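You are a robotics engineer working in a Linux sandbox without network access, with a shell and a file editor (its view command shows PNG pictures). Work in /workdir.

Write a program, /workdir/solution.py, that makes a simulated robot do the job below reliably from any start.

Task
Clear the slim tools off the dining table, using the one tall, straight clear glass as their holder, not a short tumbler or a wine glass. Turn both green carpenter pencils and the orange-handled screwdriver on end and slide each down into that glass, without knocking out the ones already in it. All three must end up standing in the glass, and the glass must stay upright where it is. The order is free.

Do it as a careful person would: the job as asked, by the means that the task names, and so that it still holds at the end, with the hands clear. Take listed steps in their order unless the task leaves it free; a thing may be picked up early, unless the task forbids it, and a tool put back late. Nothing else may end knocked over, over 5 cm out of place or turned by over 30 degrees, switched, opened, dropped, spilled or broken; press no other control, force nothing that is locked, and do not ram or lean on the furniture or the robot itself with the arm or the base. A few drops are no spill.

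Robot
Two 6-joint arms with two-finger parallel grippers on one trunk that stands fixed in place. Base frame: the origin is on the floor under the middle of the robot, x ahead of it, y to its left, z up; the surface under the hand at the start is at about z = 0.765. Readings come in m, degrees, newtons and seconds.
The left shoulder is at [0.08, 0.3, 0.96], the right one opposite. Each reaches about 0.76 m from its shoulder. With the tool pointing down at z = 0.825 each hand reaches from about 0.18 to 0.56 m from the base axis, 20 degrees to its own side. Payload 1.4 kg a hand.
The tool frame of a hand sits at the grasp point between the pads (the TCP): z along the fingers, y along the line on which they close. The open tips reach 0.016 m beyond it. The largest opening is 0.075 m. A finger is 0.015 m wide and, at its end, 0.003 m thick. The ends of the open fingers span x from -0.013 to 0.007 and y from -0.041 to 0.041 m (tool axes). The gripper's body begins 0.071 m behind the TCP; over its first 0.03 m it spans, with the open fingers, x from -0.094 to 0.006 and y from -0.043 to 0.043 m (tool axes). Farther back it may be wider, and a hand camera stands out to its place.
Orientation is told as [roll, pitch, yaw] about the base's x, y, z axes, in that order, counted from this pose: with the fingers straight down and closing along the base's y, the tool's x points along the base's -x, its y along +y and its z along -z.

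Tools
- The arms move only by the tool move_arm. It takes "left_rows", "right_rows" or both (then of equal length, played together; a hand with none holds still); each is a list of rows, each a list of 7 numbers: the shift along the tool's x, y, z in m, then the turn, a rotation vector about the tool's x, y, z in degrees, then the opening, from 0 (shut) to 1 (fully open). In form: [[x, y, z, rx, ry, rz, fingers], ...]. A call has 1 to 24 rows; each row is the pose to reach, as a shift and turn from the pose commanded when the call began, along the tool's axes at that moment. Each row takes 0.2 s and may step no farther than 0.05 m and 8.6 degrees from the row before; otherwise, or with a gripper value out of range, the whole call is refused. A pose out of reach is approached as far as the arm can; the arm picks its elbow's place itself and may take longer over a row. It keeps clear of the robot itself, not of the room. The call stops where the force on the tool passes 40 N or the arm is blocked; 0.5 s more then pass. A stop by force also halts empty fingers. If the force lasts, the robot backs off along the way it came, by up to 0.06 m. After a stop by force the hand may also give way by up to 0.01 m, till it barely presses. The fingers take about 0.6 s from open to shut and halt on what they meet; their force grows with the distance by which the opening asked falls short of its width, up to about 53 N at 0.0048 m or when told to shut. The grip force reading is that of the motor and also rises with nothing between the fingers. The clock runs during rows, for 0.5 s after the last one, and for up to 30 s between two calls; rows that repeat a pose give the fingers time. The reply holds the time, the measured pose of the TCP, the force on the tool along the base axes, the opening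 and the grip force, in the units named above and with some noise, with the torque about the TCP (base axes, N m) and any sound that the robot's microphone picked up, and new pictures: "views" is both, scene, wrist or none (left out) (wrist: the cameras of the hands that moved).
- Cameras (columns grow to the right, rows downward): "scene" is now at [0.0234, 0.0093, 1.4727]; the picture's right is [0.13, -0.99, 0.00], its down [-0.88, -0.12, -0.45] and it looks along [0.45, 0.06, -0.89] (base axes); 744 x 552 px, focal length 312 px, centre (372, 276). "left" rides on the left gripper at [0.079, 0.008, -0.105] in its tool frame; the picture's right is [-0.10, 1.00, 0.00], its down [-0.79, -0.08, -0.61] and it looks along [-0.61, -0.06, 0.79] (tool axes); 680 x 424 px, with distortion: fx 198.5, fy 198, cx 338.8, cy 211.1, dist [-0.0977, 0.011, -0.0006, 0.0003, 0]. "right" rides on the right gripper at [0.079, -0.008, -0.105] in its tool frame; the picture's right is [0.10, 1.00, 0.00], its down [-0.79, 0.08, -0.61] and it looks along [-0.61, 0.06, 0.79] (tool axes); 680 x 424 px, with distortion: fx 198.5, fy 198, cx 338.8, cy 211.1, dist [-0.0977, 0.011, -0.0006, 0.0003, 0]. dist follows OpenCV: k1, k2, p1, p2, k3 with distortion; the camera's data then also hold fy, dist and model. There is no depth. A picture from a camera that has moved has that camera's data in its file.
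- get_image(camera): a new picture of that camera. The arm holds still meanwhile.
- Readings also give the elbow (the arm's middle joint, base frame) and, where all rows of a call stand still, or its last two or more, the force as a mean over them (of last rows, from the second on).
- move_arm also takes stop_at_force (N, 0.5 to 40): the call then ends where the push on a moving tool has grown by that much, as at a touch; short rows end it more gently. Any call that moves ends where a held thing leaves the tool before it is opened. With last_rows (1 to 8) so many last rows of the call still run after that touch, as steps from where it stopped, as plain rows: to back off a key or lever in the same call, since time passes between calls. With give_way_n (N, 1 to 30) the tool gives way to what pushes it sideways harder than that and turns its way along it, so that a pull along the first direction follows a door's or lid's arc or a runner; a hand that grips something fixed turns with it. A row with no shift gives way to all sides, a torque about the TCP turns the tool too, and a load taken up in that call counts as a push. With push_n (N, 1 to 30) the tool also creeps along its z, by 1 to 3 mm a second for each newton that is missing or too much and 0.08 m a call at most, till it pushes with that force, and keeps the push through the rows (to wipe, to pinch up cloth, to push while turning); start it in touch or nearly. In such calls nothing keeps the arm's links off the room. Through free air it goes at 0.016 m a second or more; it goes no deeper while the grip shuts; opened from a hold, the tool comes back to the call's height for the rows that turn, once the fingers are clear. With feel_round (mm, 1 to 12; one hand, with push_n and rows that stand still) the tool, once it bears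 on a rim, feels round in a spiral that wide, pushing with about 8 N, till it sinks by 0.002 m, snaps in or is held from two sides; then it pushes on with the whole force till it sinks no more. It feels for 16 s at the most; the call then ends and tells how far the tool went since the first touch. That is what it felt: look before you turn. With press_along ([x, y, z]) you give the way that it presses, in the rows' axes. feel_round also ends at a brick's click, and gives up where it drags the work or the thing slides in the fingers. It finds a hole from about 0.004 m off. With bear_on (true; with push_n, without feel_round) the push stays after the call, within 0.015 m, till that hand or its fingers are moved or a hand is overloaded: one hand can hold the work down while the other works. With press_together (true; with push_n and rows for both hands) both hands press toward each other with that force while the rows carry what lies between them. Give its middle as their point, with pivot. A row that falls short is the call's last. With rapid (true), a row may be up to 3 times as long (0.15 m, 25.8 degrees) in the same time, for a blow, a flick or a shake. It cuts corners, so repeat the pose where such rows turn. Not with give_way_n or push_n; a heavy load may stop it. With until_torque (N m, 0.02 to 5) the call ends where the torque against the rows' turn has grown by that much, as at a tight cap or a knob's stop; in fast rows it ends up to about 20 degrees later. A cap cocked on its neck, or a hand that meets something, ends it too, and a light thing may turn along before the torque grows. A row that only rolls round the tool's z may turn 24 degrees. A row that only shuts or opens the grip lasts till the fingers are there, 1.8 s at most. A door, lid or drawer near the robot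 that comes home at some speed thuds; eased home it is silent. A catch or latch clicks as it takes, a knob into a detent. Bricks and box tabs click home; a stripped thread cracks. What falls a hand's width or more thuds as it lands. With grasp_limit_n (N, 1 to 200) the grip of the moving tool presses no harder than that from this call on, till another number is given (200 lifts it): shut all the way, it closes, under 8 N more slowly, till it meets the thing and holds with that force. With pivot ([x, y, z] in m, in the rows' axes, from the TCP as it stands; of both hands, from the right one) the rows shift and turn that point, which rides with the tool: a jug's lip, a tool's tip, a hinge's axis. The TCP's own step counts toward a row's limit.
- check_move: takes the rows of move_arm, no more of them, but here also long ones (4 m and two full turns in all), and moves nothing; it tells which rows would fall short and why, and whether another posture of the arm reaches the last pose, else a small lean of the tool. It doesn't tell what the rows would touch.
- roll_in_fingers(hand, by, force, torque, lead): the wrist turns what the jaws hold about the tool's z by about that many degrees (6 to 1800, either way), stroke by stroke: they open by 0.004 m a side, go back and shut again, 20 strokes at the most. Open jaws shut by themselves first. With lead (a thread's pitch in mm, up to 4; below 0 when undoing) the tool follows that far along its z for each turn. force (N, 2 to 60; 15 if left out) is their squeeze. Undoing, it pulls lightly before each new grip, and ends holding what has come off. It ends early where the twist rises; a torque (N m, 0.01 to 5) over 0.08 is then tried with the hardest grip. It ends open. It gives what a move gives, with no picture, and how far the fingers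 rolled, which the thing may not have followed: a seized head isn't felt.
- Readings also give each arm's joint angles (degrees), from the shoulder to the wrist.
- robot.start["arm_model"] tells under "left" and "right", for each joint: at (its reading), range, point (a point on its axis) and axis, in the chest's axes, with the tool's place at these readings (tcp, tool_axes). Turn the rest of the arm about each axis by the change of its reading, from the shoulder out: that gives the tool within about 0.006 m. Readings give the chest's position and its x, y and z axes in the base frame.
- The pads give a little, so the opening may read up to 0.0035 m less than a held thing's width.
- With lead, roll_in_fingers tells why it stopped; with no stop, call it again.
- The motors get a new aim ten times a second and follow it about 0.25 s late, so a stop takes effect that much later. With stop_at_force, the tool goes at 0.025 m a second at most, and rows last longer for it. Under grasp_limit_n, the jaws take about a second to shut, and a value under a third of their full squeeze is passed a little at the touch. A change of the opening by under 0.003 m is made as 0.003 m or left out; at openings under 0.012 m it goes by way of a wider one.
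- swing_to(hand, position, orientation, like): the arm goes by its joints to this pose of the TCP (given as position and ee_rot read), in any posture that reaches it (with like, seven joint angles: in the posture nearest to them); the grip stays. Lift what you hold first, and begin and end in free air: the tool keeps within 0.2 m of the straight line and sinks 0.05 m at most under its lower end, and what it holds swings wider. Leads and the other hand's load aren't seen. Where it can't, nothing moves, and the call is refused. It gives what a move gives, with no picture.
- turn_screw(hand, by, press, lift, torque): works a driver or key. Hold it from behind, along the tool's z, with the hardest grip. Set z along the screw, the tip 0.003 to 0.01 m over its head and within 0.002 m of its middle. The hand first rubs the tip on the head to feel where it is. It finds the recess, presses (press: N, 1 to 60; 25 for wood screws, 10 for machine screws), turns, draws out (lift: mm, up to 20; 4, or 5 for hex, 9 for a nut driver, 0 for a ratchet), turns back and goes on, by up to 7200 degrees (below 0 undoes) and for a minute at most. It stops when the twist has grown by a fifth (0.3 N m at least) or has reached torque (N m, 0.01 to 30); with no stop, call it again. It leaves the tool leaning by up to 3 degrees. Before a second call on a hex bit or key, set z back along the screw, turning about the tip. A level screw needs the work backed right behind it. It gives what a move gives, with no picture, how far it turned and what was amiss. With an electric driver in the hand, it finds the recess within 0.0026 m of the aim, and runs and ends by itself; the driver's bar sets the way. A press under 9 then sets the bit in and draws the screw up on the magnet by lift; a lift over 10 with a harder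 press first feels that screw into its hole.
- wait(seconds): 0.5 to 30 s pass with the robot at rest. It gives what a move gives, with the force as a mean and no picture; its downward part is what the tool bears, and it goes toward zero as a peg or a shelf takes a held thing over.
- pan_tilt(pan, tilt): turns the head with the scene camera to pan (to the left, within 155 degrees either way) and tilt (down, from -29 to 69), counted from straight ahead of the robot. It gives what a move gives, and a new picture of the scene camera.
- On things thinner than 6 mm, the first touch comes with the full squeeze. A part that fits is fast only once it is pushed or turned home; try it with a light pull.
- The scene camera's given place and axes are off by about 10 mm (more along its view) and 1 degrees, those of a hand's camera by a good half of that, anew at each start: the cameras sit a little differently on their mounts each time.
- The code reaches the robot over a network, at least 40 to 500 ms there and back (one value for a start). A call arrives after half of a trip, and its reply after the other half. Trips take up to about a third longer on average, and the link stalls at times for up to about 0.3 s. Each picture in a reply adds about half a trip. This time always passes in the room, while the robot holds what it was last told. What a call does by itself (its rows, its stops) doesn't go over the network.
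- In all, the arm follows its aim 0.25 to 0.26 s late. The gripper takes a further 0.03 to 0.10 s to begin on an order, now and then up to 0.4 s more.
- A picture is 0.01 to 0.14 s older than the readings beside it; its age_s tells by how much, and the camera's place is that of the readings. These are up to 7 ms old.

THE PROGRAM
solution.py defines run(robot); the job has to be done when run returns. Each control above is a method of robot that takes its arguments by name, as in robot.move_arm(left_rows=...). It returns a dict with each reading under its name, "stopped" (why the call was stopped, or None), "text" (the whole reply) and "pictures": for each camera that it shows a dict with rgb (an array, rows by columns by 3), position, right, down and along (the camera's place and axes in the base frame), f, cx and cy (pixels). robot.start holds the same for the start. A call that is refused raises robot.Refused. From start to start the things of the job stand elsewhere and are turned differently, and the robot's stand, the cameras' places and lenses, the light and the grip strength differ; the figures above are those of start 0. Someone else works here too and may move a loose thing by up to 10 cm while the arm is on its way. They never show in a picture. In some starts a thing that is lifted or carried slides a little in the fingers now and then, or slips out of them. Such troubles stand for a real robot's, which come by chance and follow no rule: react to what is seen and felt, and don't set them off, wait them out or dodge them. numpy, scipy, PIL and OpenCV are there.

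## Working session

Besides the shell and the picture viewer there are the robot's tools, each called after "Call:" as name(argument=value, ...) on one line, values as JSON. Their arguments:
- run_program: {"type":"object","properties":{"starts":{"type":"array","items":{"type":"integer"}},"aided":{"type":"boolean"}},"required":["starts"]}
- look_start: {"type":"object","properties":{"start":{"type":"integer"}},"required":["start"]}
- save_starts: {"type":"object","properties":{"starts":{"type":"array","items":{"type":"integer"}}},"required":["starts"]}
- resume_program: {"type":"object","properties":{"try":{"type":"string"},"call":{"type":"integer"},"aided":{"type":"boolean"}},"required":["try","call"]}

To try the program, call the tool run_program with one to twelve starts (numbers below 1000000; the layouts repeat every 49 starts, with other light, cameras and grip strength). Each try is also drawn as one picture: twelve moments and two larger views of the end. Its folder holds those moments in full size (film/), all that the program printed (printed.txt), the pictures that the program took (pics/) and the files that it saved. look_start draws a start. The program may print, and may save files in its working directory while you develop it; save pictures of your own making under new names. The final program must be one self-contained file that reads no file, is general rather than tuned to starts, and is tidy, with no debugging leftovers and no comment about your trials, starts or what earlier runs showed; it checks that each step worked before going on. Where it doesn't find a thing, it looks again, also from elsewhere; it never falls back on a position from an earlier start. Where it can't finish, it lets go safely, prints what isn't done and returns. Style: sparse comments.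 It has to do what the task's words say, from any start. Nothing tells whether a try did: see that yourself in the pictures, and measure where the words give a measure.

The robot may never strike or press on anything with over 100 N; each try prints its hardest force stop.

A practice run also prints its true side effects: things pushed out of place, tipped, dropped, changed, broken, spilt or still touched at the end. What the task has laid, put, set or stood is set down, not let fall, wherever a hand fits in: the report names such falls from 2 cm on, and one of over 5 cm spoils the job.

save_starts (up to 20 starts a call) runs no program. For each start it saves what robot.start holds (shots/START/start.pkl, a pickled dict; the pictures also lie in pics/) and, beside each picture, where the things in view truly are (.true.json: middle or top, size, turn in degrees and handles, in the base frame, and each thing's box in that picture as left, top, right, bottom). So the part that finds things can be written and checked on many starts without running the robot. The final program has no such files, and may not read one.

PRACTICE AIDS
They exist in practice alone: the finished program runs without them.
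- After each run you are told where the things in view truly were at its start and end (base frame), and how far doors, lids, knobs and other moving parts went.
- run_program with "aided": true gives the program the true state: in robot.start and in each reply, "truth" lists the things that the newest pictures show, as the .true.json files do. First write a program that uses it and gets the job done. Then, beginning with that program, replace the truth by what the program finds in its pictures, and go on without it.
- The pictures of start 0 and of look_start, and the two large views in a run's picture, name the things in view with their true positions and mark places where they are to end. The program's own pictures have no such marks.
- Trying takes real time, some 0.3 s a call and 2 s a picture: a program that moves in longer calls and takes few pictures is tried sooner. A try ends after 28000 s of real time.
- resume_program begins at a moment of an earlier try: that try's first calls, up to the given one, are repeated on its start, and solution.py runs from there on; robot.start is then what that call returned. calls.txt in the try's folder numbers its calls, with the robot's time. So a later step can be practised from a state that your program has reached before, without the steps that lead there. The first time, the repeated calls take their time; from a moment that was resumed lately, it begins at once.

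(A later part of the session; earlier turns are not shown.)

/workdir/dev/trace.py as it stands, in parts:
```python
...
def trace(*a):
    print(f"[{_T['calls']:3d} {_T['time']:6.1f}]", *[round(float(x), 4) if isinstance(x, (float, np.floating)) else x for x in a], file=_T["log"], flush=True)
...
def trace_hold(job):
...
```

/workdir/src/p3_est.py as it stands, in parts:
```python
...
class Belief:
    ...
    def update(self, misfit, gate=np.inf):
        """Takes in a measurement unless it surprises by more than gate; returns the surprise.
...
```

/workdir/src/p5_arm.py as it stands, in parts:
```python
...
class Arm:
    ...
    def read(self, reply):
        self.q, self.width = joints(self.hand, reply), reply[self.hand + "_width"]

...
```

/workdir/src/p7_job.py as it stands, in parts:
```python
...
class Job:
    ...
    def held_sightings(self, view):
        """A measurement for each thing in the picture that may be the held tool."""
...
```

```bash
cd /workdir && cat src/p7_job.py
```

```text
# The job

class Tool:
    """A tool on the table. Its state in the belief is the middle of its marks and its heading."""

    def __init__(self, kind, name):
        self.kind, self.name, self.shape = kind, name, SHAPES[kind]
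        self.sure, self.tries = 0.0, 0

    def line(self, state):
        """Butt and way."""
        x, y, heading = np.moveaxis(state[self.name], -1, 0)
        return vector(x, y, TABLE + self.shape.height) - np.mean(self.shape.marks) * level(heading), level(heading)

    def marks(self, state):
        butt, way = self.line(state)
        return [butt + along * way for along in self.shape.marks]

    def ends(self, state):
        butt, way = self.line(state)
        return butt, butt + self.shape.length * way


Carried = namedtuple("Carried", "arm kind plan tried")
NOISE = {"pencil": (0.0006, 0.0012), "screwdriver": (0.0012, 0.003)}
HELD_NOISE = {"pencil": (0.0006, 0.0015), "screwdriver": (0.0012, 0.004)}
PLAY = np.array([0.007, 0.002, 0.0005, 0.2, 0.01])
EMPTY = 0.0015


class Job:
    def __init__(self, robot):
        self.robot = robot
        self.arms = {hand: Arm(robot, hand) for hand in SIDE}
        self.belief = Belief(robot.start)
        self.room = Room(self.belief)
        self.planner = Planner(self.belief, self.room)
        self.first_views = [View(robot.start, hand, self.arms) for hand in SIDE]
        self.tools, self.names = [], 0
        self.stowed = dict.fromkeys(SHAPES, 0)
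        self.contents, self.recount = [], None
        self.views, self.rims = [], []
        self.calibrated = set()
        self.pan = 0.0
        self.carried, self.setbacks = None, 0

    # Looking

    def picture(self, camera, pan=None):
        if pan is None:
            reply = self.robot.get_image(camera=camera)
        else:
            self.pan, reply = pan, self.robot.pan_tilt(pan=float(pan), tilt=62.0)
        trace_note(reply)
        return self.belief.correct(View(reply, camera, self.arms))

    def head_picture(self, point):
        pan = np.clip(np.degrees(np.arctan2(point[1], point[0])), -80, 80)
        return self.picture("scene", pan if abs(pan - self.pan) > 25 else None)

    def notice(self, view):
        """Takes in a picture; returns the names of the things that it shows."""
        if view.camera in SIDE and view.width[view.camera] > 0.07:
            self.see_fingers(view)
        seen = {"glass"} if self.room.glass is not None and self.see_glass(view) else set()
        for kind in SHAPES:
            seen |= self.see_lying(self.belief.correct(view), kind)
        self.belief.correct(view)
        self.refresh()
        trace_belief(self, view.camera, seen)
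        return seen

    def refresh(self):
        self.room.rods = {tool.name: (*tool.ends(self.belief), tool.shape.width / 2 - 0.007) for tool in self.tools}
        if self.room.glass is not None:
            self.room.glass = vector(*self.belief["glass"], 0)

    def see_fingers(self, view):
        hand = view.camera
        for side in (1, -1):
            def tip(state):
                place, axes = self.belief.tool_pose(hand, view.q[hand], state)
                return place + axes @ (0.005, side * (view.width[hand] / 2 + 0.0015), 0.017)
            pixel = find_fingertip(view, self.belief.correct(view).project(tip(self.belief)))
            if pixel is not None:
                surprise = self.belief.update(self.belief.point_misfit(view, pixel, tip, 1.5), 12)
                trace("   fingertip", side, surprise)

    def see_glass(self, view, least=0.35):
        rim = vector(*self.belief["glass"], RIM)
        if unit(self.belief.correct(view).eye - rim)[2] < 0.35:
            return False
        rims = [(score, at) for score, at in find_rims(view, rim - 0.125, rim + 0.125, least) if view.shows(at)]

        def misfit(at):
            noise = np.hypot(0.6, 0.001 * view.focal[0] / np.linalg.norm(at - view.eye))
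            return self.belief.point_misfit(view, view.project(at), lambda s: vector(*s["glass"].T, RIM), noise)

        for score, at in rims:
            surprise = self.belief.update(misfit(at), 20) if score > 0.7 * rims[0][0] else np.inf
            trace("   rim", view.camera, score, ((at - rim) * 1000).round(1), surprise)
            if surprise < 20:
                return True
        rims = [(score, at) for score, at in rims if self.room.lookup(self.room.prisms[1][0], at) > 0]
        if rims and rims[0][0] > 0.5 and view.shows(rim) and not hidden(view, rim):
            trace("   GLASS MOVED")
            self.belief.reset("glass", rims[0][1][:2], 0.1)
            self.belief.update(misfit(rims[0][1]))
            return True
        return False

    def see_lying(self, view, kind):
        sightings = [s for s in find_lying(view, kind) if self.may_lie(view, s)]
        tools = [tool for tool in self.tools if tool.kind == kind]

        def match(tool, sighting, gate):
            marks = tool.marks(self.belief)
            if to_segment(sighting.marks.mean(0), *marks) > 0.09:
                return np.inf
            agree = np.sign((sighting.marks[1] - sighting.marks[0]) @ (marks[1] - marks[0]) + 1e-12)
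            order = slice(None, None, int(agree))
            surprise = self.belief.update(self.belief.rod_misfit(
                view, view.project(sighting.marks)[order], sighting.clear[order], tool.marks, NOISE[kind]), gate)
            if surprise < gate:
                tool.sure += agree * sighting.sure * 0.3 / np.linalg.norm(marks[0] - view.eye)
                if tool.sure < 0:
                    tool.sure *= -1
                    self.belief[tool.name][2] += np.pi
            return surprise + 4 * np.sum(~sighting.clear)

        seen, used = set(), set()
        pairs = [(match(tool, s, 0), i, j) for i, tool in enumerate(tools) for j, s in enumerate(sightings)]
        for first, i, j in sorted(pairs):
            if tools[i].name not in seen and j not in used and first < 100 and match(tools[i], sightings[j], 25) < 25:
                seen.add(tools[i].name)
                used.add(j)
        trace("   lying", kind, [(s.marks.mean(0)[:2].round(3), is_whole(s), round(float(s.sure), 1)) for s in sightings], [(round(float(p), 1), i, j) for p, i, j in pairs if p < np.inf])
        for j, sighting in enumerate(sightings):
            middle, way = sighting.marks.mean(0), sighting.marks[1] - sighting.marks[0]
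            if j in used or not is_whole(sighting):
                continue
            unseen = sorted((t for t in tools if t.name not in seen),
                            key=lambda t: np.linalg.norm(self.belief[t.name][:2] - middle[:2]))
            moved = unseen and np.linalg.norm(self.belief[unseen[0].name][:2] - middle[:2]) < 0.14
            if moved and (len(tools) + self.stowed[kind] >= SHAPES[kind].count or self.in_view(view, unseen[0])):
                tool = unseen[0]
            elif len(tools) < SHAPES[kind].count:
                self.names += 1
                tool = Tool(kind, f"{kind} {self.names}")
                tools.append(tool)
                self.tools.append(tool)
            else:
                continue
            trace("   PLACED", tool.name, middle)
            tool.sure = 0.0
            self.belief.reset(tool.name, [*middle[:2], np.arctan2(way[1], way[0])], [0.1, 0.1, 0.5])
            match(tool, sighting, np.inf)
            seen.add(tool.name)
        return seen

    def may_lie(self, view, sighting):
        if self.room.lookup(self.room.inland, sighting.marks).min() < -0.06:
            return False
        in_glass = any(self.stowed.values()) and behind_glass(view, sighting.marks, self.room.glass, self.room.glass_top)
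        return not np.all(in_glass) and self.room.lookup(self.room.prisms[0][0], sighting.marks).max() > 0.01

    def in_view(self, view, tool):
        marks = np.array(tool.marks(self.belief))
        return view.shows(marks).all() and not hidden(view, marks).any()

    def survey(self):
        """With the arms out of the way, maps the table and finds the tools that lie on it."""
        for arm in self.arms.values():
            self.park(arm)
        views = self.views = [self.picture("scene", pan) for pan in (40, -40, 0)]
        self.room.scan(views)
        if not self.room.prisms:
            self.room.furnish(views[-1], [], [])
        if self.room.glass_top > RIM:
            self.stowed["screwdriver"] = int(any(shows_handle(view, self.room.glass) for view in views))
            self.room.glass_top = self.room.glass_top if self.stowed["screwdriver"] else RIM
        seen = set().union(*(self.notice(view) for view in views[::-1]))
        self.tools = [t for t in self.tools if t.name in seen or not any(self.in_view(view, t) for view in views)]
        while self.first_views:
            self.notice(self.first_views.pop())
        self.map_room()
        if "glass" not in seen and not self.stowed["screwdriver"]:
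            self.find_glass()

    def map_room(self):
        views = [self.belief.correct(view) for view in self.views]
        self.room.scan(views)
        self.rims = []
        for score, at in find_rims(views[-1], (0.1, -0.8), (1.0, 0.8)):
            if self.room.lookup(self.room.inland, at) > -0.05 and not hidden(views[-1], at, 0):
                self.rims.append((score, at))
        glass = self.room.glass
        others = [at for score, at in self.rims if score > 0.4 and (glass is None or np.hypot(*(at - glass)[:2]) > 0.06)]
        self.room.furnish(views[-1], [tool.ends(self.belief) for tool in self.tools], others)
        self.refresh()
        trace_room(self)

    def find_glass(self):
        """The glass is a lone rim near the robot that has the right size from above, too."""
        def rank(rim):
            neighbours = sum(np.linalg.norm(at - rim[1]) < 0.14 for _, at in self.rims) - 1
            return 0.2 * min(neighbours, 2) + np.linalg.norm(rim[1][:2]) - 0.6 * rim[0]

        pixels = [self.views[-1].project(at) for _, at in sorted(self.rims, key=rank)[:4]]
        for pixel in pixels:
            at = Plane(self.belief.correct(self.views[-1]), RIM * UP, UP).points(pixel)
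            self.belief.reset("glass", at[:2], 0.1)
            self.room.glass = at * (1, 1, 0)
            self.see_glass(self.views[-1], 0.25)
            self.map_room()
            try:
                view = self.look_down(None, vector(*self.belief["glass"], RIM), 0.22)
            except Trouble:
                continue
            self.notice(view)
            rim = vector(*self.belief["glass"], RIM)
            if find_rims(view, rim - 0.01, rim + 0.01, 0.45):
                return
        raise Trouble("the tall glass was not found")

    def look_down(self, hand, target, distance):
        """A picture of target from above, by this hand or by the one that gets there best."""
        options = {h: self.planner.viewpoint(h, self.arms[h].q, target, distance) for h in ([hand] if hand else SIDE)}
        hand = min(options, key=lambda h: options[h][1])
        if not np.isfinite(options[hand][1]):
            raise Trouble("no place to look from")
        self.travel(self.arms[hand], options[hand][0], WIDEST)
        return self.picture(hand)

    def calibrate(self, hand, point):
        """Two looks from above teach where this hand and its camera truly are."""
        if hand not in self.calibrated:
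            self.calibrated.add(hand)
            for target, distance in ((point, 0.36), (vector(*self.belief["glass"], RIM), 0.24)):
                try:
                    self.notice(self.look_down(hand, target, distance))
                except Trouble as trouble:
                    trace("   no look", trouble)
                    continue
            self.map_room()

    def look_into_glass(self, hand):
        view = self.look_down(hand, vector(*self.belief["glass"], RIM), 0.22)
        if "glass" in self.notice(view):
            self.contents = find_standing(view, self.room.glass, min(len(self.contents) + 1, SHAPES["pencil"].count))
            self.stowed["pencil"] = self.contents and max(len(self.contents), self.stowed["pencil"]) or 0

    def search(self, kind):
        """Looks over the table with the hand cameras for a tool that the head does not see."""
        for x, y in ((0.2, -0.52), (0.2, 0.52), (0.4, -0.3), (0.4, 0.3), (0.3, 0), (0.6, 0), (0.55, -0.5), (0.55, 0.5)):
            target = vector(x, y, TABLE)
            if self.room.lookup(self.room.inland, target) > -0.1:
                try:
                    self.notice(self.look_down(None, target, 0.36))
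                except Trouble:
                    continue
                if self.lying(kind):
                    break
        self.map_room()

    def lying(self, kind):
        return [tool for tool in self.tools if tool.kind == kind]

    # Moving

    def park(self, arm):
        if np.abs(arm.q - PARKED).max() > 0.1:
            arm.follow(self.room.route(arm.hand, arm.q, PARKED, max(arm.width, arm.opening)))

    def travel(self, arm, goal, opening=None, load=()):
        for other in self.arms.values():
            if other is not arm:
                self.park(other)
        if opening is not None:
            arm.opening = opening
        arm.follow(self.room.route(arm.hand, arm.q, goal, max(arm.width, arm.opening), load))
        self.belief.loosen(arm.hand + " offset", 0.002)

    def pose(self, arm):
        return self.belief.tool_pose(arm.hand, arm.q)

    def glide(self, arm, place, axes=None, pace=0.7, in_air=True):
        """Moves the hand in a straight line; returns by how much it missed the place."""
        start, start_axes = self.pose(arm)
        swing = Rotation.from_matrix(start_axes.T @ (start_axes if axes is None else axes)).as_rotvec()
        share = np.linspace(0, 1, 9)[1:, None]
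        path, slack = self.belief.solve(arm.hand, start + share * (place - start),
                                        start_axes @ Rotation.from_rotvec(share * swing).as_matrix())
        if slack.min() < -0.05:
            raise Trouble(f"the {arm.hand} hand cannot reach there")
        arm.follow(path, pace, in_air)
        return self.pose(arm)[0] - place

    def withdraw(self, arm, shift):
        """Moves away by shift, or rises by the shoulder where that is out of reach."""
        place, axes = self.pose(arm)
        if self.belief.solve(arm.hand, place + shift, axes)[1] > 0.01:
            self.glide(arm, place + shift)
        else:
            reach = max(np.linalg.norm((place - mount(arm.hand))[:2]), 0.2)
            arm.follow([arm.q - np.eye(6)[1] * shift[2] / reach], 0.7)

    def touch_table(self, arm, place, axes):
        """Lowers the hand in small steps till it no longer follows."""
        before = np.inf
        for depth in np.arange(0, 0.025, 0.003):
            lag = self.glide(arm, place - depth * UP, axes, 0.4, in_air=False)[2]
            trace("   touch", depth, lag * 1000)
            if lag > max(0.003, before + 0.0018):
                return
            before = lag
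        raise Trouble("the table was not felt")

    # Handling

    def hold(self, state=None):
        return Hold(self.carried.kind, (state or self.belief)["hold"])

    def foot(self):
        place, axes = self.pose(self.carried.arm)
        return place + axes @ self.hold().foot()[0]

    def check_grip(self):
        if self.carried.arm.width < EMPTY:
            raise Trouble(f"the {self.carried.kind} is not in the fingers")

    def approach(self, tool):
        """Brings a hand over the tool, looking on the way, and returns the plan that holds there."""
        plan = NO_PLAN
        for _ in range(8):
            plan = self.planner.plan(tool, *tool.line(self.belief), plan)
            trace("PLAN", tool.name, plan)
            if not np.isfinite(plan.cost):
                raise Trouble(f"no grip on the {tool.kind} is within reach")
            arm = self.arms[plan.hand]
            if plan.hand not in self.calibrated:
                self.calibrate(plan.hand, tool.marks(self.belief)[0])
                continue
            goal = self.belief.solve(arm.hand, *grip_pose(tool.kind, plan.grip, *tool.line(self.belief), HOVER))[0]
            if self.pose(arm)[0][2] > RIM + 0.1:
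                path = self.room.route(arm.hand, arm.q, goal, WIDEST)
                high = np.nonzero(forward(arm.hand, path)[0][:, 2] > RIM + 0.09)[0]
                self.travel(arm, path[min(high.max(initial=0) + 1, len(path) - 1)], WIDEST)
                self.notice(self.head_picture(tool.marks(self.belief)[0]))
                self.notice(self.picture(arm.hand))
                continue
            self.travel(arm, goal, jaw_gap(tool.kind, plan.grip))
            if tool.name not in self.notice(self.picture(arm.hand)):
                self.planner.failed[plan.hand, plan.grip] += 0.7
                raise Trouble(f"the {tool.kind} is no longer where it was")
            place, axes = grip_pose(tool.kind, plan.grip, *tool.line(self.belief), HOVER)
            cost = self.planner.gripping(arm.hand, tool.kind, plan.grip,
                                         *(v[None] for v in tool.line(self.belief)), [tool.name])[0][0]
            here, here_axes = self.pose(arm)
            if np.isfinite(cost) and np.linalg.norm(place - here) < 0.02 and axes[:, 0] @ here_axes[:, 0] > 0.97:
                return plan
        raise Trouble(f"the hand did not get over the {tool.kind}")

    def pick(self, tool, plan):
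        arm, kind = self.arms[plan.hand], tool.kind
        for _ in range(4):
            self.glide(arm, *grip_pose(kind, plan.grip, *tool.line(self.belief), 0.018))
            seen = self.notice(self.picture(arm.hand))
            place, axes = grip_pose(kind, plan.grip, *tool.line(self.belief))
            off = np.linalg.norm((place - self.pose(arm)[0])[:2])
            if tool.name not in seen or off > 0.02:
                raise Trouble(f"the {kind} is no longer where it was")
            if off < 0.004:
                break
        self.touch_table(arm, place, axes)
        self.belief.reset("hold", Hold.of(kind, *tool.line(self.belief), *self.pose(arm)).state,
                          [0.003, 0.002, 0.001, 0.04, 0.015])
        self.carried, self.setbacks = Carried(arm, kind, plan, []), 0
        self.planner.failed[plan.hand, plan.grip] += 0.7
        self.tools.remove(tool)
        self.refresh()
        arm.grip(0)
        trace_hold(self)
        self.check_grip()
        self.withdraw(arm, HOVER * UP)
        self.check_grip()

    def held_sightings(self, view):
        """A measurement for each thing in the picture that may be the held tool."""
        arm, kind = self.carried[:2]
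        shape = SHAPES[kind]
        alongs = np.array(shape.marks if kind == "pencil" else (shape.marks[1], shape.length))

        def marks(state):
            place, axes = self.belief.tool_pose(arm.hand, view.q[arm.hand], state)
            return [place + apply(axes, self.hold(state).point(along)) for along in alongs]

        def among_pencils(points):
            return behind_glass(view, points, self.room.glass) & (self.stowed["pencil"] > 0)

        a, b = marks(self.belief)
        way, sight = unit(b - a), a - self.belief.correct(view).eye
        plane = Plane(view, a, unit(sight - (sight @ way) * way), among_pencils if kind == "pencil" else None)
        for sighting in find_pencils(plane) if kind == "pencil" else find_blades(plane, way):
            if to_segment(sighting.marks.mean(0), a, b) < 0.07:
                order = slice(None, None, 1 if (sighting.marks[1] - sighting.marks[0]) @ way > 0 else -1)
                ends = sighting.marks[order]
                clear = sighting.clear[order] & ~hidden(view, ends, 0) & ~among_pencils(ends)
                clear[0] |= kind == "screwdriver"
                clear &= np.abs(alongs - self.hold().state[0]) > 0.025
                trace("   held", view.camera, clear, ((ends - [a, b]) * 1000).round(0).tolist())
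                yield self.belief.rod_misfit(view, view.project(ends), clear, marks, HELD_NOISE[kind])

    def see_held(self, views):
        """Measures how the tool lies in the hand, first by its line, then by its marks; returns if it was seen."""
        seen = False
        sightings = [list(self.held_sightings(view)) for view in views]
        for part in (slice(0, 2), slice(2, None)):
            for options in sightings:
                misfits = [lambda state, misfit=misfit: misfit(state)[:, part] for misfit in options]
                surprises = [self.belief.update(misfit, 0) for misfit in misfits]
                if options:
                    options[:] = [options[np.argmin(surprises)]] * (min(surprises) < 14)
                    seen |= self.belief.update(misfits[np.argmin(surprises)], 14) < 14
                    trace("    fit", part.start, np.round(surprises, 1))
        trace_hold(self)
        return seen

    def look_at_work(self, play):
        """Looks at the glass and at the held tool, which may have slid by play; returns if each was seen."""
        self.check_grip()
        views = [self.picture(self.carried.arm.hand), self.head_picture(self.room.glass)]
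        glass = any([self.see_glass(view) for view in views[::-1]])
        self.refresh()
        self.belief.loosen("hold", play * PLAY)
        held = self.see_held(views)
        trace_belief(self, "both", (glass, held))
        return glass, held

    def lay_down(self):
        """Sets the held tool down on bare table, where it can be taken well."""
        arm, kind, plan, _ = self.carried
        target, grip = plan.target, self.hold().grip(plan.grip)
        if target is None or self.setbacks:
            places = self.planner.better_places(kind, self.pose(arm)[0])
            cost, target = self.planner.laying(arm.hand, kind, grip, arm.q, places)
            if not np.isfinite(cost):
                raise Trouble(f"there is no place to lay the {kind} down")
        self.travel(arm, self.belief.solve(arm.hand, *grip_pose(kind, grip, *target, HOVER))[0], load=self.hold().load())
        self.look_at_work(1)
        grip = self.hold().grip(grip)
        self.glide(arm, *grip_pose(kind, grip, *target, 0.015))
        self.check_grip()
        self.touch_table(arm, *grip_pose(kind, grip, *target))
        self.let_go(jaw_gap(kind, grip))
        self.withdraw(arm, HOVER * UP)

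    def let_go(self, opening):
        arm, self.carried = self.carried.arm, None
        self.planner.failed.clear() if not self.setbacks else None
        arm.grip(opening)

    def bring_to_glass(self):
        """Turns the held tool on end beside the glass's mouth; returns the hand's heading."""
        arm, kind = self.carried[:2]
        blind, seen = np.zeros(len(HEADINGS)), False
        for _ in range(6):
            cost, q = self.planner.standing(arm.hand, self.hold())
            cost += blind + 0.3 * np.abs(q - arm.q).max(-1)
            best = cost.argmin()
            trace("   heading", np.degrees(HEADINGS[best]), cost[best])
            if not np.isfinite(cost[best]):
                raise Trouble(f"the {kind} cannot be brought to the glass as it is held")
            shift = np.linalg.norm(forward(arm.hand, q[best])[0] - forward(arm.hand, arm.q)[0])
            if seen and shift < 0.03 and self.foot()[2] > RIM + 0.015:
                return HEADINGS[best]
            self.travel(arm, q[best], load=self.hold().load())
            seen = all(self.look_at_work(1))
            blind += 2 * (not seen) * (np.cos(HEADINGS - HEADINGS[best]) > 0.85)
        raise Trouble(f"the {kind} or the glass is not in sight")

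    def stand_in_glass(self):
        """Slides the held tool down into the glass along its own length and leaves it there."""
        arm, kind, _, tried = self.carried
        heading = self.bring_to_glass()
        foot, top = self.planner.entry(arm.hand, self.hold(), heading, self.contents, tried)
        down = unit(foot - top)

        def on_line(height):
            return self.room.glass + foot + down * (height - foot[2]) / down[2]

        def go(height):
            return self.glide(arm, *self.hold().upright(on_line(height), heading, down), 0.5)[2]

        def check():
            held = self.look_at_work(0.3)[1]
            if not held or np.linalg.norm(self.foot() - on_line(self.foot()[2])) > 0.02:
                raise Trouble(f"the {kind} is not in line with the glass")

        go(RIM + OVER_RIM)
        check()
        height = RIM + 0.014
        go(height)
        tried.append(top)
        while height > (bottom := max(lowest_foot(self.hold(), foot, heading, down), GLASS_FLOOR - 0.008)) + 0.001:
            before, height, droop = height, max(height - 0.012, bottom), arm.droop
            lag = go(height)
            trace("   down", height, lag * 1000)
            trace_hold(self)
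            self.check_grip()
            if lag > 0.0055:
                arm.droop = droop
                self.glide(arm, *self.pose(arm), in_air=False)
                break
            if height < RIM - 0.045 <= before:
                check()
        trace("   RELEASE at", (self.foot()[2] - GLASS_FLOOR) * 1000)
        if self.foot()[2] > max(bottom, GLASS_FLOOR) + (0.012 if len(tried) < 3 else 0.03):
            if kind == "screwdriver" and self.contents and self.foot()[2] < RIM - 0.08:
                # The handle rests on a pencil: rocking it tips that pencil toward the wall.
                nearest = min((end for _, end in self.contents), key=lambda end: np.linalg.norm(end - top))
                rocked = unit(down - 0.13 * unit(nearest - top + 1e-6))
                self.glide(arm, *self.hold().upright(self.foot() - 0.003 * UP, heading, rocked), 0.4, in_air=False)
                self.withdraw(arm, 0.015 * UP)
            go(RIM + OVER_RIM)
            raise Trouble(f"the {kind} did not slide down")
        self.left_at_glass()
        self.stowed[kind] += 1
        self.let_go(arm.width + 0.011)
        self.withdraw(arm, (0.03 if kind == "pencil" else 0.01) * UP)
            arm.grip(WIDEST)
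        self.withdraw(arm, 0.04 * UP - 0.07 * level(heading))

    def left_at_glass(self):
        """Notes that the carried tool may now stand in the glass."""
        if self.carried.kind == "pencil":
            self.recount = self.carried.arm.hand
        else:
            self.room.glass_top = GLASS_FLOOR + SHAPES["screwdriver"].length

    def back_off(self):
        """After a setback, finds out if the tool is still held and lifts the hands clear."""
        self.setbacks += 1
        if self.carried:
            self.carried.arm.grip(0)
            if self.carried.arm.width < EMPTY:
                if np.linalg.norm((self.foot() - self.room.glass)[:2]) < 0.08:
                    self.left_at_glass()
                self.let_go(0.025)
        for arm in self.arms.values():
            lowest = self.foot() if self.carried and arm is self.carried.arm else self.pose(arm)[0]
            at_glass = self.room.glass is not None and np.linalg.norm((lowest - self.room.glass)[:2]) < 0.06
            rise = (self.room.glass_top + OVER_RIM if at_glass else TABLE + HOVER) - lowest[2]
            if rise > 0.01:
                self.withdraw(arm, rise * UP)

    # The whole

    def unfold(self):
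        for arm in self.arms.values():
            raised = arm.q + np.radians([0, -15, 0, 5, 0, 0])
            arm.follow([raised, np.r_[raised[0], PARKED[1:]], PARKED])

    def next_tool(self):
        """Pencils go first, for the screwdriver's handle would be in the fingers' way."""
        for kind, shape in SHAPES.items():
            if not self.stowed["screwdriver"]:
                if self.stowed[kind] < shape.count and not self.lying(kind):
                    self.search(kind)
                tools = [tool for tool in self.lying(kind) if tool.tries < 5]
                if tools:
                    return min(tools, key=lambda tool: tool.tries + np.linalg.norm(self.belief[tool.name][:2]))
        return None

    def step(self):
        """Does what is due next; returns True when nothing is."""
        if self.carried:
            if self.carried.plan.target or self.setbacks >= 3:
                self.lay_down()
            else:
                self.stand_in_glass()
            return False
        hand, self.recount = self.recount, None
        if hand:
            self.look_into_glass(hand)
        self.survey()
        tool = self.next_tool()
        if tool:
            tool.tries += 1
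            self.pick(tool, self.approach(tool))
        return tool is None

    def attempt(self, action):
        try:
            return action()
        except (Trouble, self.robot.Refused) as trouble:
            print("Setback:", trouble)
            trace("SETBACK", trouble)
            if action != self.back_off:
                self.attempt(self.back_off)
            return False

    def work(self):
        self.attempt(self.unfold)
        for _ in range(45):
            if self.attempt(self.step):
                break
        for _ in range(3):
            if self.carried:
                self.attempt(self.lay_down)
        for arm in self.arms.values():
            self.attempt(lambda: self.park(arm))
        undone = [f"{shape.count - self.stowed[kind]} {kind}" for kind, shape in SHAPES.items()
                  if self.stowed[kind] < shape.count]
        print("Not done: " + " and ".join(undone) + " not in the glass" if undone else "All three stand in the glass.")


def run(robot):
    trace_note(robot.start)
    Job(robot).work()
```

```bash
cd /workdir && cat dev/build.py dev/trace.py dev/lg.sh && ls runs && python3 dev/build.py && python3 -c "import solution"
```

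```text
import glob,re,sys
final='final' in sys.argv
parts=sorted(glob.glob('/workdir/src/p*.py'))
extra=[a for a in sys.argv[1:] if a.endswith('.py')]
src=''
for i,p in enumerate(parts):
    src+=open(p).read()
    if i==0 and not final: src+=open('/workdir/dev/trace.py').read()+'\n\n'
for p in extra: src+='\n\n'+open(p).read()
if final: src=''.join(l for l in src.splitlines(True) if not re.match(r'\s*trace\w*\(',l))
src=src.rstrip('\n')+'\n'
open('/workdir/solution.py','w').write(src)
print(len(src.splitlines()),'lines')
import pickle as _pickle, time as _time
_T = dict(log=open("log.txt", "w"), truth=None, time=0.0, calls=0, t0=_time.process_time())
np.set_printoptions(precision=4, suppress=True, linewidth=200)
def trace(*a):
    print(f"[{_T['calls']:3d} {_T['time']:6.1f}]", *[round(float(x), 4) if isinstance(x, (float, np.floating)) else x for x in a], file=_T["log"], flush=True)
def trace_note(reply):
    _T["time"] = reply.get("time", _T["time"]); _T["calls"] += 1
    if "truth" in reply: _T["truth"] = reply["truth"]
    with open("replies.pkl", "ab") as f:
        _pickle.dump({k: (v if k != "pictures" else {c: {a: b for a, b in d.items() if a != "rgb"} for c, d in v.items()}) for k, v in reply.items()}, f)
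def trace_reply(arm, reply, aim):
    trace_note(reply)
    q = joints(arm.hand, reply); p = forward(arm.hand, q)[0]
    trace("   move", arm.hand[0], p.round(3), "lag", ((p - forward(arm.hand, aim)[0]) * 1000).round(1), "q", np.degrees(q).round(0), "w", reply[arm.hand + "_width"], "F", reply[arm.hand + "_force"], reply["stopped"] or "", ("SOUND " + str(reply.get("sound"))) if reply.get("sound") else "")
def trace_true(name):
    out = []
    for t in _T["truth"] or []:
        if name in t["name"]: out.append(t)
    return out
def _true_line(t, kind):
    import math
    y, p = math.radians(t["yaw"]), math.radians(t.get("tilt", 0) or 0)
    return np.array(t["centre"]), np.array([math.cos(y), math.sin(y), 0])
def trace_belief(job, what, seen):
    out = []
    for tool in job.tools:
        butt, way = tool.line(job.belief); mid = butt + way * tool.shape.length / 2
        ts = trace_true(tool.kind)
        if ts:
            t = min(ts, key=lambda t: np.linalg.norm(np.array(t["centre"]) - mid)); c, w = _true_line(t, tool.kind)
            out.append(f"{tool.name}: {((mid - c)[:2] * 1000).round(0)} {np.degrees(np.arctan2(np.cross(w, way)[2], w @ way)):.0f}d")
        else: out.append(f"{tool.name}: at {mid[:2].round(3)}")
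    if job.room.glass is not None:
        ts = trace_true("tall glass")
        out.append(f"glass {((job.belief['glass'] - ts[0]['centre'][:2]) * 1000).round(0)}" if ts else f"glass at {job.belief['glass'].round(3)}")
    trace("  look", what, seen, "|", " | ".join(out))
def trace_hold(job):
    arm, kind = job.carried[:2]
    hold = job.hold(); p, R = job.pose(arm); mid = p + R @ hold.point(hold.shape.length / 2); way = R @ hold.way
    ts = trace_true(kind); s = ""
    if ts:
        t = min(ts, key=lambda t: np.linalg.norm(np.array(t["centre"]) - mid))
        s = f"mid err {((mid - t['centre']) * 1000).round(0)} true tilt {t.get('tilt')} yaw {t['yaw']} mine tilt {np.degrees(np.arcsin(abs(way[2]))):.0f} yaw {np.degrees(np.arctan2(way[1], way[0])):.0f}"
    g = trace_true("tall glass")
    trace("   hold", (hold.state * [1000, 1000, 1000, 57.3, 57.3]).round(1), s, *((g[0]["centre"], g[0].get("tilt")) if g else ()))
def trace_room(job):
    r = job.room
    img = np.zeros(r.inland.shape + (3,), np.uint8); img[r.inland > 0] = 110; img[~r.seen] //= 2
    for (f, _), c in zip(r.prisms[::-1], ((255, 200, 0), (0, 255, 255), (0, 0, 255))): img[f == 0] = c
    for a, b, _ in r.rods.values():
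        cv2.line(img, *[tuple(((p[:2] - r.CORNER) / r.CELL)[::-1].astype(int).tolist()) for p in (a, b)], (0, 255, 0), 2)
    if r.glass is not None: cv2.circle(img, tuple(((r.glass[:2] - r.CORNER) / r.CELL)[::-1].astype(int).tolist()), 6, (255, 255, 255), 1)
    cv2.imwrite(f"room_{_T['calls']:03d}.png", img[::-1, ::-1])
#!/bin/bash
# lg.sh run pattern from to
awk -v a=${3:-0} -v b=${4:-9999} '{n=substr($0,2,3)+0; if (n>=a && n<=b) print}' /workdir/runs/$1/log.txt | grep -E "$2" | sed -E 's/np\.(float64|True_|False_)\(?/\1/g; s/float64//g; s/  +/ /g; s/array//g' | cut -c1-${W:-170}
003_start3
004_start1
004_start12
004_start19
004_start27
004_start3
004_start7
005_start14
005_start17
005_start25
006_start37
007_start1
007_start2
007_start24
007_start27
007_start28
007_start36
007_start38
007_start39
008_start12
009_start12
010_start0
010_start1
010_start10
010_start3
010_start4
010_start5
010_start6
010_start7
010_start8
010_start9
1684 lines
```

Call:
run_program(starts=[7], aided=true)

```text
start 7: the program crashed; ended at 73 s after 27 calls; force stops 0; side effects: pencil is still touched; picture: runs/011_start7/film.png
truly, at the start (base frame, m): carpenter pencil middle [0.364, -0.239, 0.768], turned 14.0 degrees; tall glass middle [0.399, -0.119, 0.84], turned -108.0 degrees; carpenter pencil middle [0.367, -0.445, 0.768], turned -115.0 degrees; cross screwdriver middle [0.342, 0.153, 0.78], turned -1.0 degrees; vegetable oil bottle middle [0.6, -0.586, 0.905], turned 101.0 degrees; lid middle [0.6, -0.586, 1.036], turned 101.0 degrees; elderflower bottle middle [0.6, -0.674, 0.918], turned 109.0 degrees; blue-rimmed plate middle [0.785, 0.1, 0.786], turned 89.0 degrees; blue-rimmed plate middle [0.784, 0.1, 0.78], turned 91.0 degrees;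 blue-rimmed plate middle [0.784, 0.101, 0.773], turned 91.0 degrees
truly, at the end (base frame, m): carpenter pencil middle [0.385, -0.182, 1.015], turned 68.0 degrees; tall glass middle [0.399, -0.119, 0.84], turned -108.0 degrees; carpenter pencil middle [0.367, -0.445, 0.768], turned -115.0 degrees; cross screwdriver middle [0.342, 0.153, 0.78], turned -1.0 degrees
Traceback (most recent call last):
  File "solution.py", line 1684, in run
    Job(robot).work()
    ~~~~~~~~~~~~~~~^^
  File "solution.py", line 1670, in work
    if self.attempt(self.step):
       ~~~~~~~~~~~~^^^^^^^^^^^
  File "solution.py", line 1659, in attempt
    return action()
  File "solution.py", line 1645, in step
    self.stand_in_glass()
    ~~~~~~~~~~~~~~~~~~~^^
  File "solution.py", line 1548, in stand_in_glass
    heading = self.bring_to_glass()
  File "solution.py", line 1541, in bring_to_glass
    seen = all(self.look_at_work(1))
               ~~~~~~~~~~~~~~~~~^^^
  File "solution.py", line 1499, in look_at_work
    held = self.see_held(views)
  File "solution.py", line 1486, in see_held
    options[:] = [options[np.argmin(surprises)]] * (min(surprises) < 14)
                 ~~~~~~~~~~~~~~~~~~~~~~~~~~~~~~~~^~~~~~~~~~~~~~~~~~~~~~~
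TypeError: can't multiply sequence by non-int of type 'numpy.bool'
```

```bash
cd /workdir && python3 - <<'E'
import re
p='src/p7_job.py'; s=open(p).read()
old=s[s.index("        seen = False\n        sightings = [list(self.held_sightings"):s.index("        trace_hold(self)\n        return seen")]
new='''        def take(misfit, part, gate=14):
            return self.belief.update(lambda state: misfit(state)[:, part], gate)

        line, marks, taken = slice(0, 2), slice(2, None), []
        for options in [list(self.held_sightings(view)) for view in views]:
            best = min(options, key=lambda misfit: take(misfit, line, 0), default=None)
            trace("    fit line", [round(take(m, line, 0), 1) for m in options])
            if best and take(best, line) < 14:
                taken.append(best)
        for misfit in taken:
            trace("    fit marks", round(take(misfit, marks, 0), 1))
            take(misfit, marks)
'''
s=s.replace(old,new).replace("        trace_hold(self)\n        return seen\n\n    def look_at_work","        trace_hold(self)\n        return bool(taken)\n\n    def look_at_work")
s=s.replace('''        self.planner.failed.clear() if not self.setbacks else None
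''','''        if not self.setbacks:
            self.planner.failed.clear()
''')
s=s.replace('''            self.stowed["pencil"] = self.contents and max(len(self.contents), self.stowed["pencil"]) or 0
''','''            self.stowed["pencil"] = max(len(self.contents), self.stowed["pencil"]) if self.contents else 0
''')
open(p,'w').write(s)
E
python3 dev/build.py
```

```text
1687 lines
```

Call:
run_program(starts=[7], aided=true)

```text
start 7: the program ran to its end; ended at 402 s after 191 calls; force stops 0; side effects: none; picture: runs/012_start7/film.png
truly, at the start (base frame, m): carpenter pencil middle [0.364, -0.239, 0.768], turned 14.0 degrees; tall glass middle [0.399, -0.119, 0.84], turned -108.0 degrees; carpenter pencil middle [0.367, -0.445, 0.768], turned -115.0 degrees; cross screwdriver middle [0.342, 0.153, 0.78], turned -1.0 degrees; vegetable oil bottle middle [0.6, -0.586, 0.905], turned 101.0 degrees; lid middle [0.6, -0.586, 1.036], turned 101.0 degrees; elderflower bottle middle [0.6, -0.674, 0.918], turned 109.0 degrees; blue-rimmed plate middle [0.785, 0.1, 0.786], turned 89.0 degrees; blue-rimmed plate middle [0.784, 0.1, 0.78], turned 91.0 degrees; blue-rimmed plate middle [0.784, 0.101, 0.773], turned 91.0 degrees
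truly, at the end (base frame, m): carpenter pencil middle [0.413, -0.118, 0.847], turned 69.0 degrees; tall glass middle [0.399, -0.119, 0.84], turned -108.0 degrees; carpenter pencil middle [0.405, -0.109, 0.847], turned -81.0 degrees; cross screwdriver middle [0.404, -0.128, 0.879], turned -155.0 degrees
Setback: the pencil is no longer where it was
Setback: the screwdriver is no longer where it was
Setback: the screwdriver is no longer where it was
All three stand in the glass.
```

```bash
cd /workdir && dev/lg.sh 012_start7 "SETB|RELEASE|entry|PLAN|standing|lying screw|PLACED" | head -90
```

```text
[ 6 16.8] PLACED pencil 1 [ 0.3886 -0.4419 0.7685]
[ 6 16.8] PLACED pencil 2 [ 0.3706 -0.2406 0.7685]
[ 6 16.8] lying screwdriver [(([0.292, 0.159]), True_, 2.0)] []
[ 6 16.8] PLACED screwdriver 3 [0.2922 0.1586 0.7805]
[ 6 16.8] lying screwdriver [(([0.286, 0.154]), True_, 2.0)] [(1.6, 0, 0)]
[ 6 16.8] lying screwdriver [(([0.285, 0.155]), True_, 2.0)] [(1.5, 0, 0)]
[ 6 16.8] lying screwdriver [] []
[ 6 16.8] lying screwdriver [(([0.286, 0.164]), False_, 0.0)] [(5.3, 0, 0)]
[ 9 29.8] lying screwdriver [] []
[ 9 29.8] PLAN pencil 2 Plan(cost=2.74625961942285), hand='right', grip=Grip(at=0.065, side=-1, tilt=0, lean=0, skew=0, cost=0.0), target=(([ 0.3098, -0.1898, 0.7685]), (
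[ 11 37.2] lying screwdriver [] []
[ 13 40.9] lying screwdriver [] []
[ 13 40.9] PLAN pencil 2 Plan(cost=4.877730803083137), hand='right', grip=Grip(at=0.113, side=-1, tilt=20, lean=0, skew=0, cost=2.6), target=None)
[ 15 51.0] lying screwdriver [(([0.291, 0.155]), True_, 2.0)] [(1.0, 0, 0)]
[ 16 51.0] lying screwdriver [] []
[ 16 51.0] PLAN pencil 2 Plan(cost=4.927291736102299), hand='right', grip=Grip(at=0.113, side=-1, tilt=20, lean=0, skew=0, cost=2.6), target=None)
[ 18 56.9] lying screwdriver [(([0.287, 0.138]), False_, 0.0), (([0.304, 0.131]), False_, 0.0), (([0.3 , 0.148]), False_, 0.0)] [(23.6, 0, 0), (41.1, 0, 1), (54.1, 0, 2)]
[ 20 58.8] lying screwdriver [] []
[ 20 58.8] SETBACK the pencil is no longer where it was
[ 26 74.4] PLACED pencil 2 [ 0.307 -0.3139 0.7685]
[ 26 74.4] lying screwdriver [(([0.289, 0.155]), True_, 2.0)] [(1.6, 0, 0)]
[ 26 74.4] lying screwdriver [(([0.29 , 0.156]), True_, 2.0)] [(1.5, 0, 0)]
[ 26 74.4] lying screwdriver [(([0.289, 0.155]), True_, 2.0)] [(1.5, 0, 0)]
[ 26 74.4] PLAN pencil 1 Plan(cost=0.7861526399513766), hand='right', grip=Grip(at=0.018, side=1, tilt=28, lean=0, skew=0, cost=0), target=None)
[ 28 85.7] lying screwdriver [(([0.289, 0.157]), True_, 2.0)] [(1.6, 0, 0)]
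[ 29 85.7] lying screwdriver [] []
[ 29 85.7] PLAN pencil 1 Plan(cost=0.7930599392012629), hand='right', grip=Grip(at=0.018, side=1, tilt=28, lean=0, skew=0, cost=0), target=None)
[ 31 91.0] lying screwdriver [] []
[ 33 93.0] lying screwdriver [] []
[ 41 108.1] entry [ 6. -8.] [4. 9.] 0.5513
[ 60 130.0] RELEASE at 3.3263
[ 66 142.7] lying screwdriver [] []
[ 66 142.7] standing 13.4646 [ 6. -3.] [ 3. 24.]
[ 71 159.4] lying screwdriver [(([0.289, 0.154]), True_, 2.0)] [(1.3, 0, 0)]
[ 71 159.4] lying screwdriver [(([0.29 , 0.154]), True_, 2.0)] [(1.0, 0, 0)]
[ 71 159.4] lying screwdriver [(([0.289, 0.154]), True_, 2.0)] [(1.3, 0, 0)]
[ 71 159.4] PLAN pencil 2 Plan(cost=3.710293783843568), hand='right', grip=Grip(at=0.113, side=-1, tilt=28, lean=0, skew=0, cost=2), target=None)
[ 73 169.9] lying screwdriver [(([0.29 , 0.155]), True_, 2.0)] [(1.6, 0, 0)]
[ 74 169.9] lying screwdriver [] []
[ 74 169.9] PLAN pencil 2 Plan(cost=3.708233715027508), hand='right', grip=Grip(at=0.113, side=-1, tilt=28, lean=0, skew=0, cost=2), target=None)
[ 76 174.5] lying screwdriver [] []
[ 76 174.5] PLAN pencil 2 Plan(cost=0.7198455273306427), hand='right', grip=Grip(at=0.018, side=1, tilt=28, lean=0, skew=0, cost=0), target=None)
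[ 78 177.2] lying screwdriver [] []
[ 80 179.2] lying screwdriver [] []
[ 89 195.8] entry [ -7. -16.] [2. 5.] 0.6756
[108 218.0] RELEASE at 1.9424
[114 230.8] lying screwdriver [] []
[114 230.8] standing 15.7001 [-0. -9.] [ 6. 24.]
[114 230.8] standing 9.2909 [15. 3.] [18. 12.]
[119 247.5] lying screwdriver [(([0.289, 0.154]), True_, 2.0)] [(1.3, 0, 0)]
[119 247.5] lying screwdriver [(([0.289, 0.154]), True_, 2.0)] [(1.0, 0, 0)]
[119 247.5] lying screwdriver [(([0.29 , 0.154]), True_, 2.0)] [(1.2, 0, 0)]
[119 247.5] PLAN screwdriver 3 Plan(cost=1.9075723073774342), hand='right', grip=Grip(at=0.05, side=1, tilt=5, lean=0, skew=0, cost=0.6666666666666666), target=None)
[122 260.8] lying screwdriver [(([0.29 , 0.155]), True_, 2.0)] [(1.1, 0, 0)]
[123 260.8] lying screwdriver [(([0.28 , 0.152]), False_, 0.0)] [(11.2, 0, 0)]
[123 260.8] PLAN screwdriver 3 Plan(cost=1.889668171433368), hand='right', grip=Grip(at=0.05, side=1, tilt=5, lean=0, skew=0, cost=0.6666666666666666), target=None)
[125 265.6] lying screwdriver [(([0.284, 0.156]), False_, 0.0)] [(7.2, 0, 0)]
[127 267.4] lying screwdriver [(([0.286, 0.15 ]), False_, 0.0)] [(33.3, 0, 0)]
[127 267.4] SETBACK the screwdriver is no longer where it was
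[133 284.8] lying screwdriver [(([0.29 , 0.154]), True_, 2.0)] [(1.2, 0, 0)]
[133 284.8] lying screwdriver [(([0.291, 0.155]), True_, 2.0)] [(1.1, 0, 0)]
[133 284.8] lying screwdriver [(([0.291, 0.154]), True_, 2.0)] [(1.3, 0, 0)]
[133 284.8] PLAN screwdriver 3 Plan(cost=1.8682143976648673), hand='right', grip=Grip(at=0.05, side=1, tilt=5, lean=0, skew=0, cost=0.6666666666666666), target=None)
[136 298.5] lying screwdriver [(([0.291, 0.155]), True_, 1.4)] [(1.3, 0, 0)]
[137 298.5] lying screwdriver [(([0.285, 0.153]), False_, 0.0)] [(6.4, 0, 0)]
[137 298.5] PLAN screwdriver 3 Plan(cost=1.8443582081164631), hand='right', grip=Grip(at=0.05, side=1, tilt=5, lean=0, skew=0, cost=0.6666666666666666), target=None)
[139 303.2] lying screwdriver [(([0.287, 0.155]), False_, 0.0)] [(4.9, 0, 0)]
[141 305.0] lying screwdriver [(([0.288, 0.151]), False_, 0.0)] [(28.2, 0, 0)]
[141 305.0] SETBACK the screwdriver is no longer where it was
[147 322.5] lying screwdriver [(([0.291, 0.154]), True_, 2.0)] [(1.1, 0, 0)]
[147 322.5] lying screwdriver [(([0.291, 0.155]), True_, 2.0)] [(0.8, 0, 0)]
[147 322.5] lying screwdriver [(([0.291, 0.154]), True_, 2.0)] [(0.9, 0, 0)]
[147 322.5] PLAN screwdriver 3 Plan(cost=1.897414411407211), hand='right', grip=Grip(at=0.05, side=1, tilt=5, lean=0, skew=0, cost=0.6666666666666666), target=None)
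[150 335.0] lying screwdriver [(([0.291, 0.155]), True_, 1.6)] [(1.3, 0, 0)]
[151 335.0] lying screwdriver [(([0.289, 0.156]), False_, 0.0)] [(4.9, 0, 0)]
[151 335.0] PLAN screwdriver 3 Plan(cost=1.8760879187719808), hand='right', grip=Grip(at=0.05, side=1, tilt=5, lean=0, skew=0, cost=0.6666666666666666), target=None)
[153 339.8] lying screwdriver [(([0.289, 0.153]), False_, 0.0)] [(15.0, 0, 0)]
[155 341.7] lying screwdriver [(([0.291, 0.152]), False_, 0.0)] [(21.6, 0, 0)]
[163 358.5] entry [-13. -10.] [-4. -9.] 2.0631
[184 383.2] RELEASE at 1.4191
[192 401.7] lying screwdriver [] []
[192 401.7] lying screwdriver [] []
[192 401.7] lying screwdriver [] []
```

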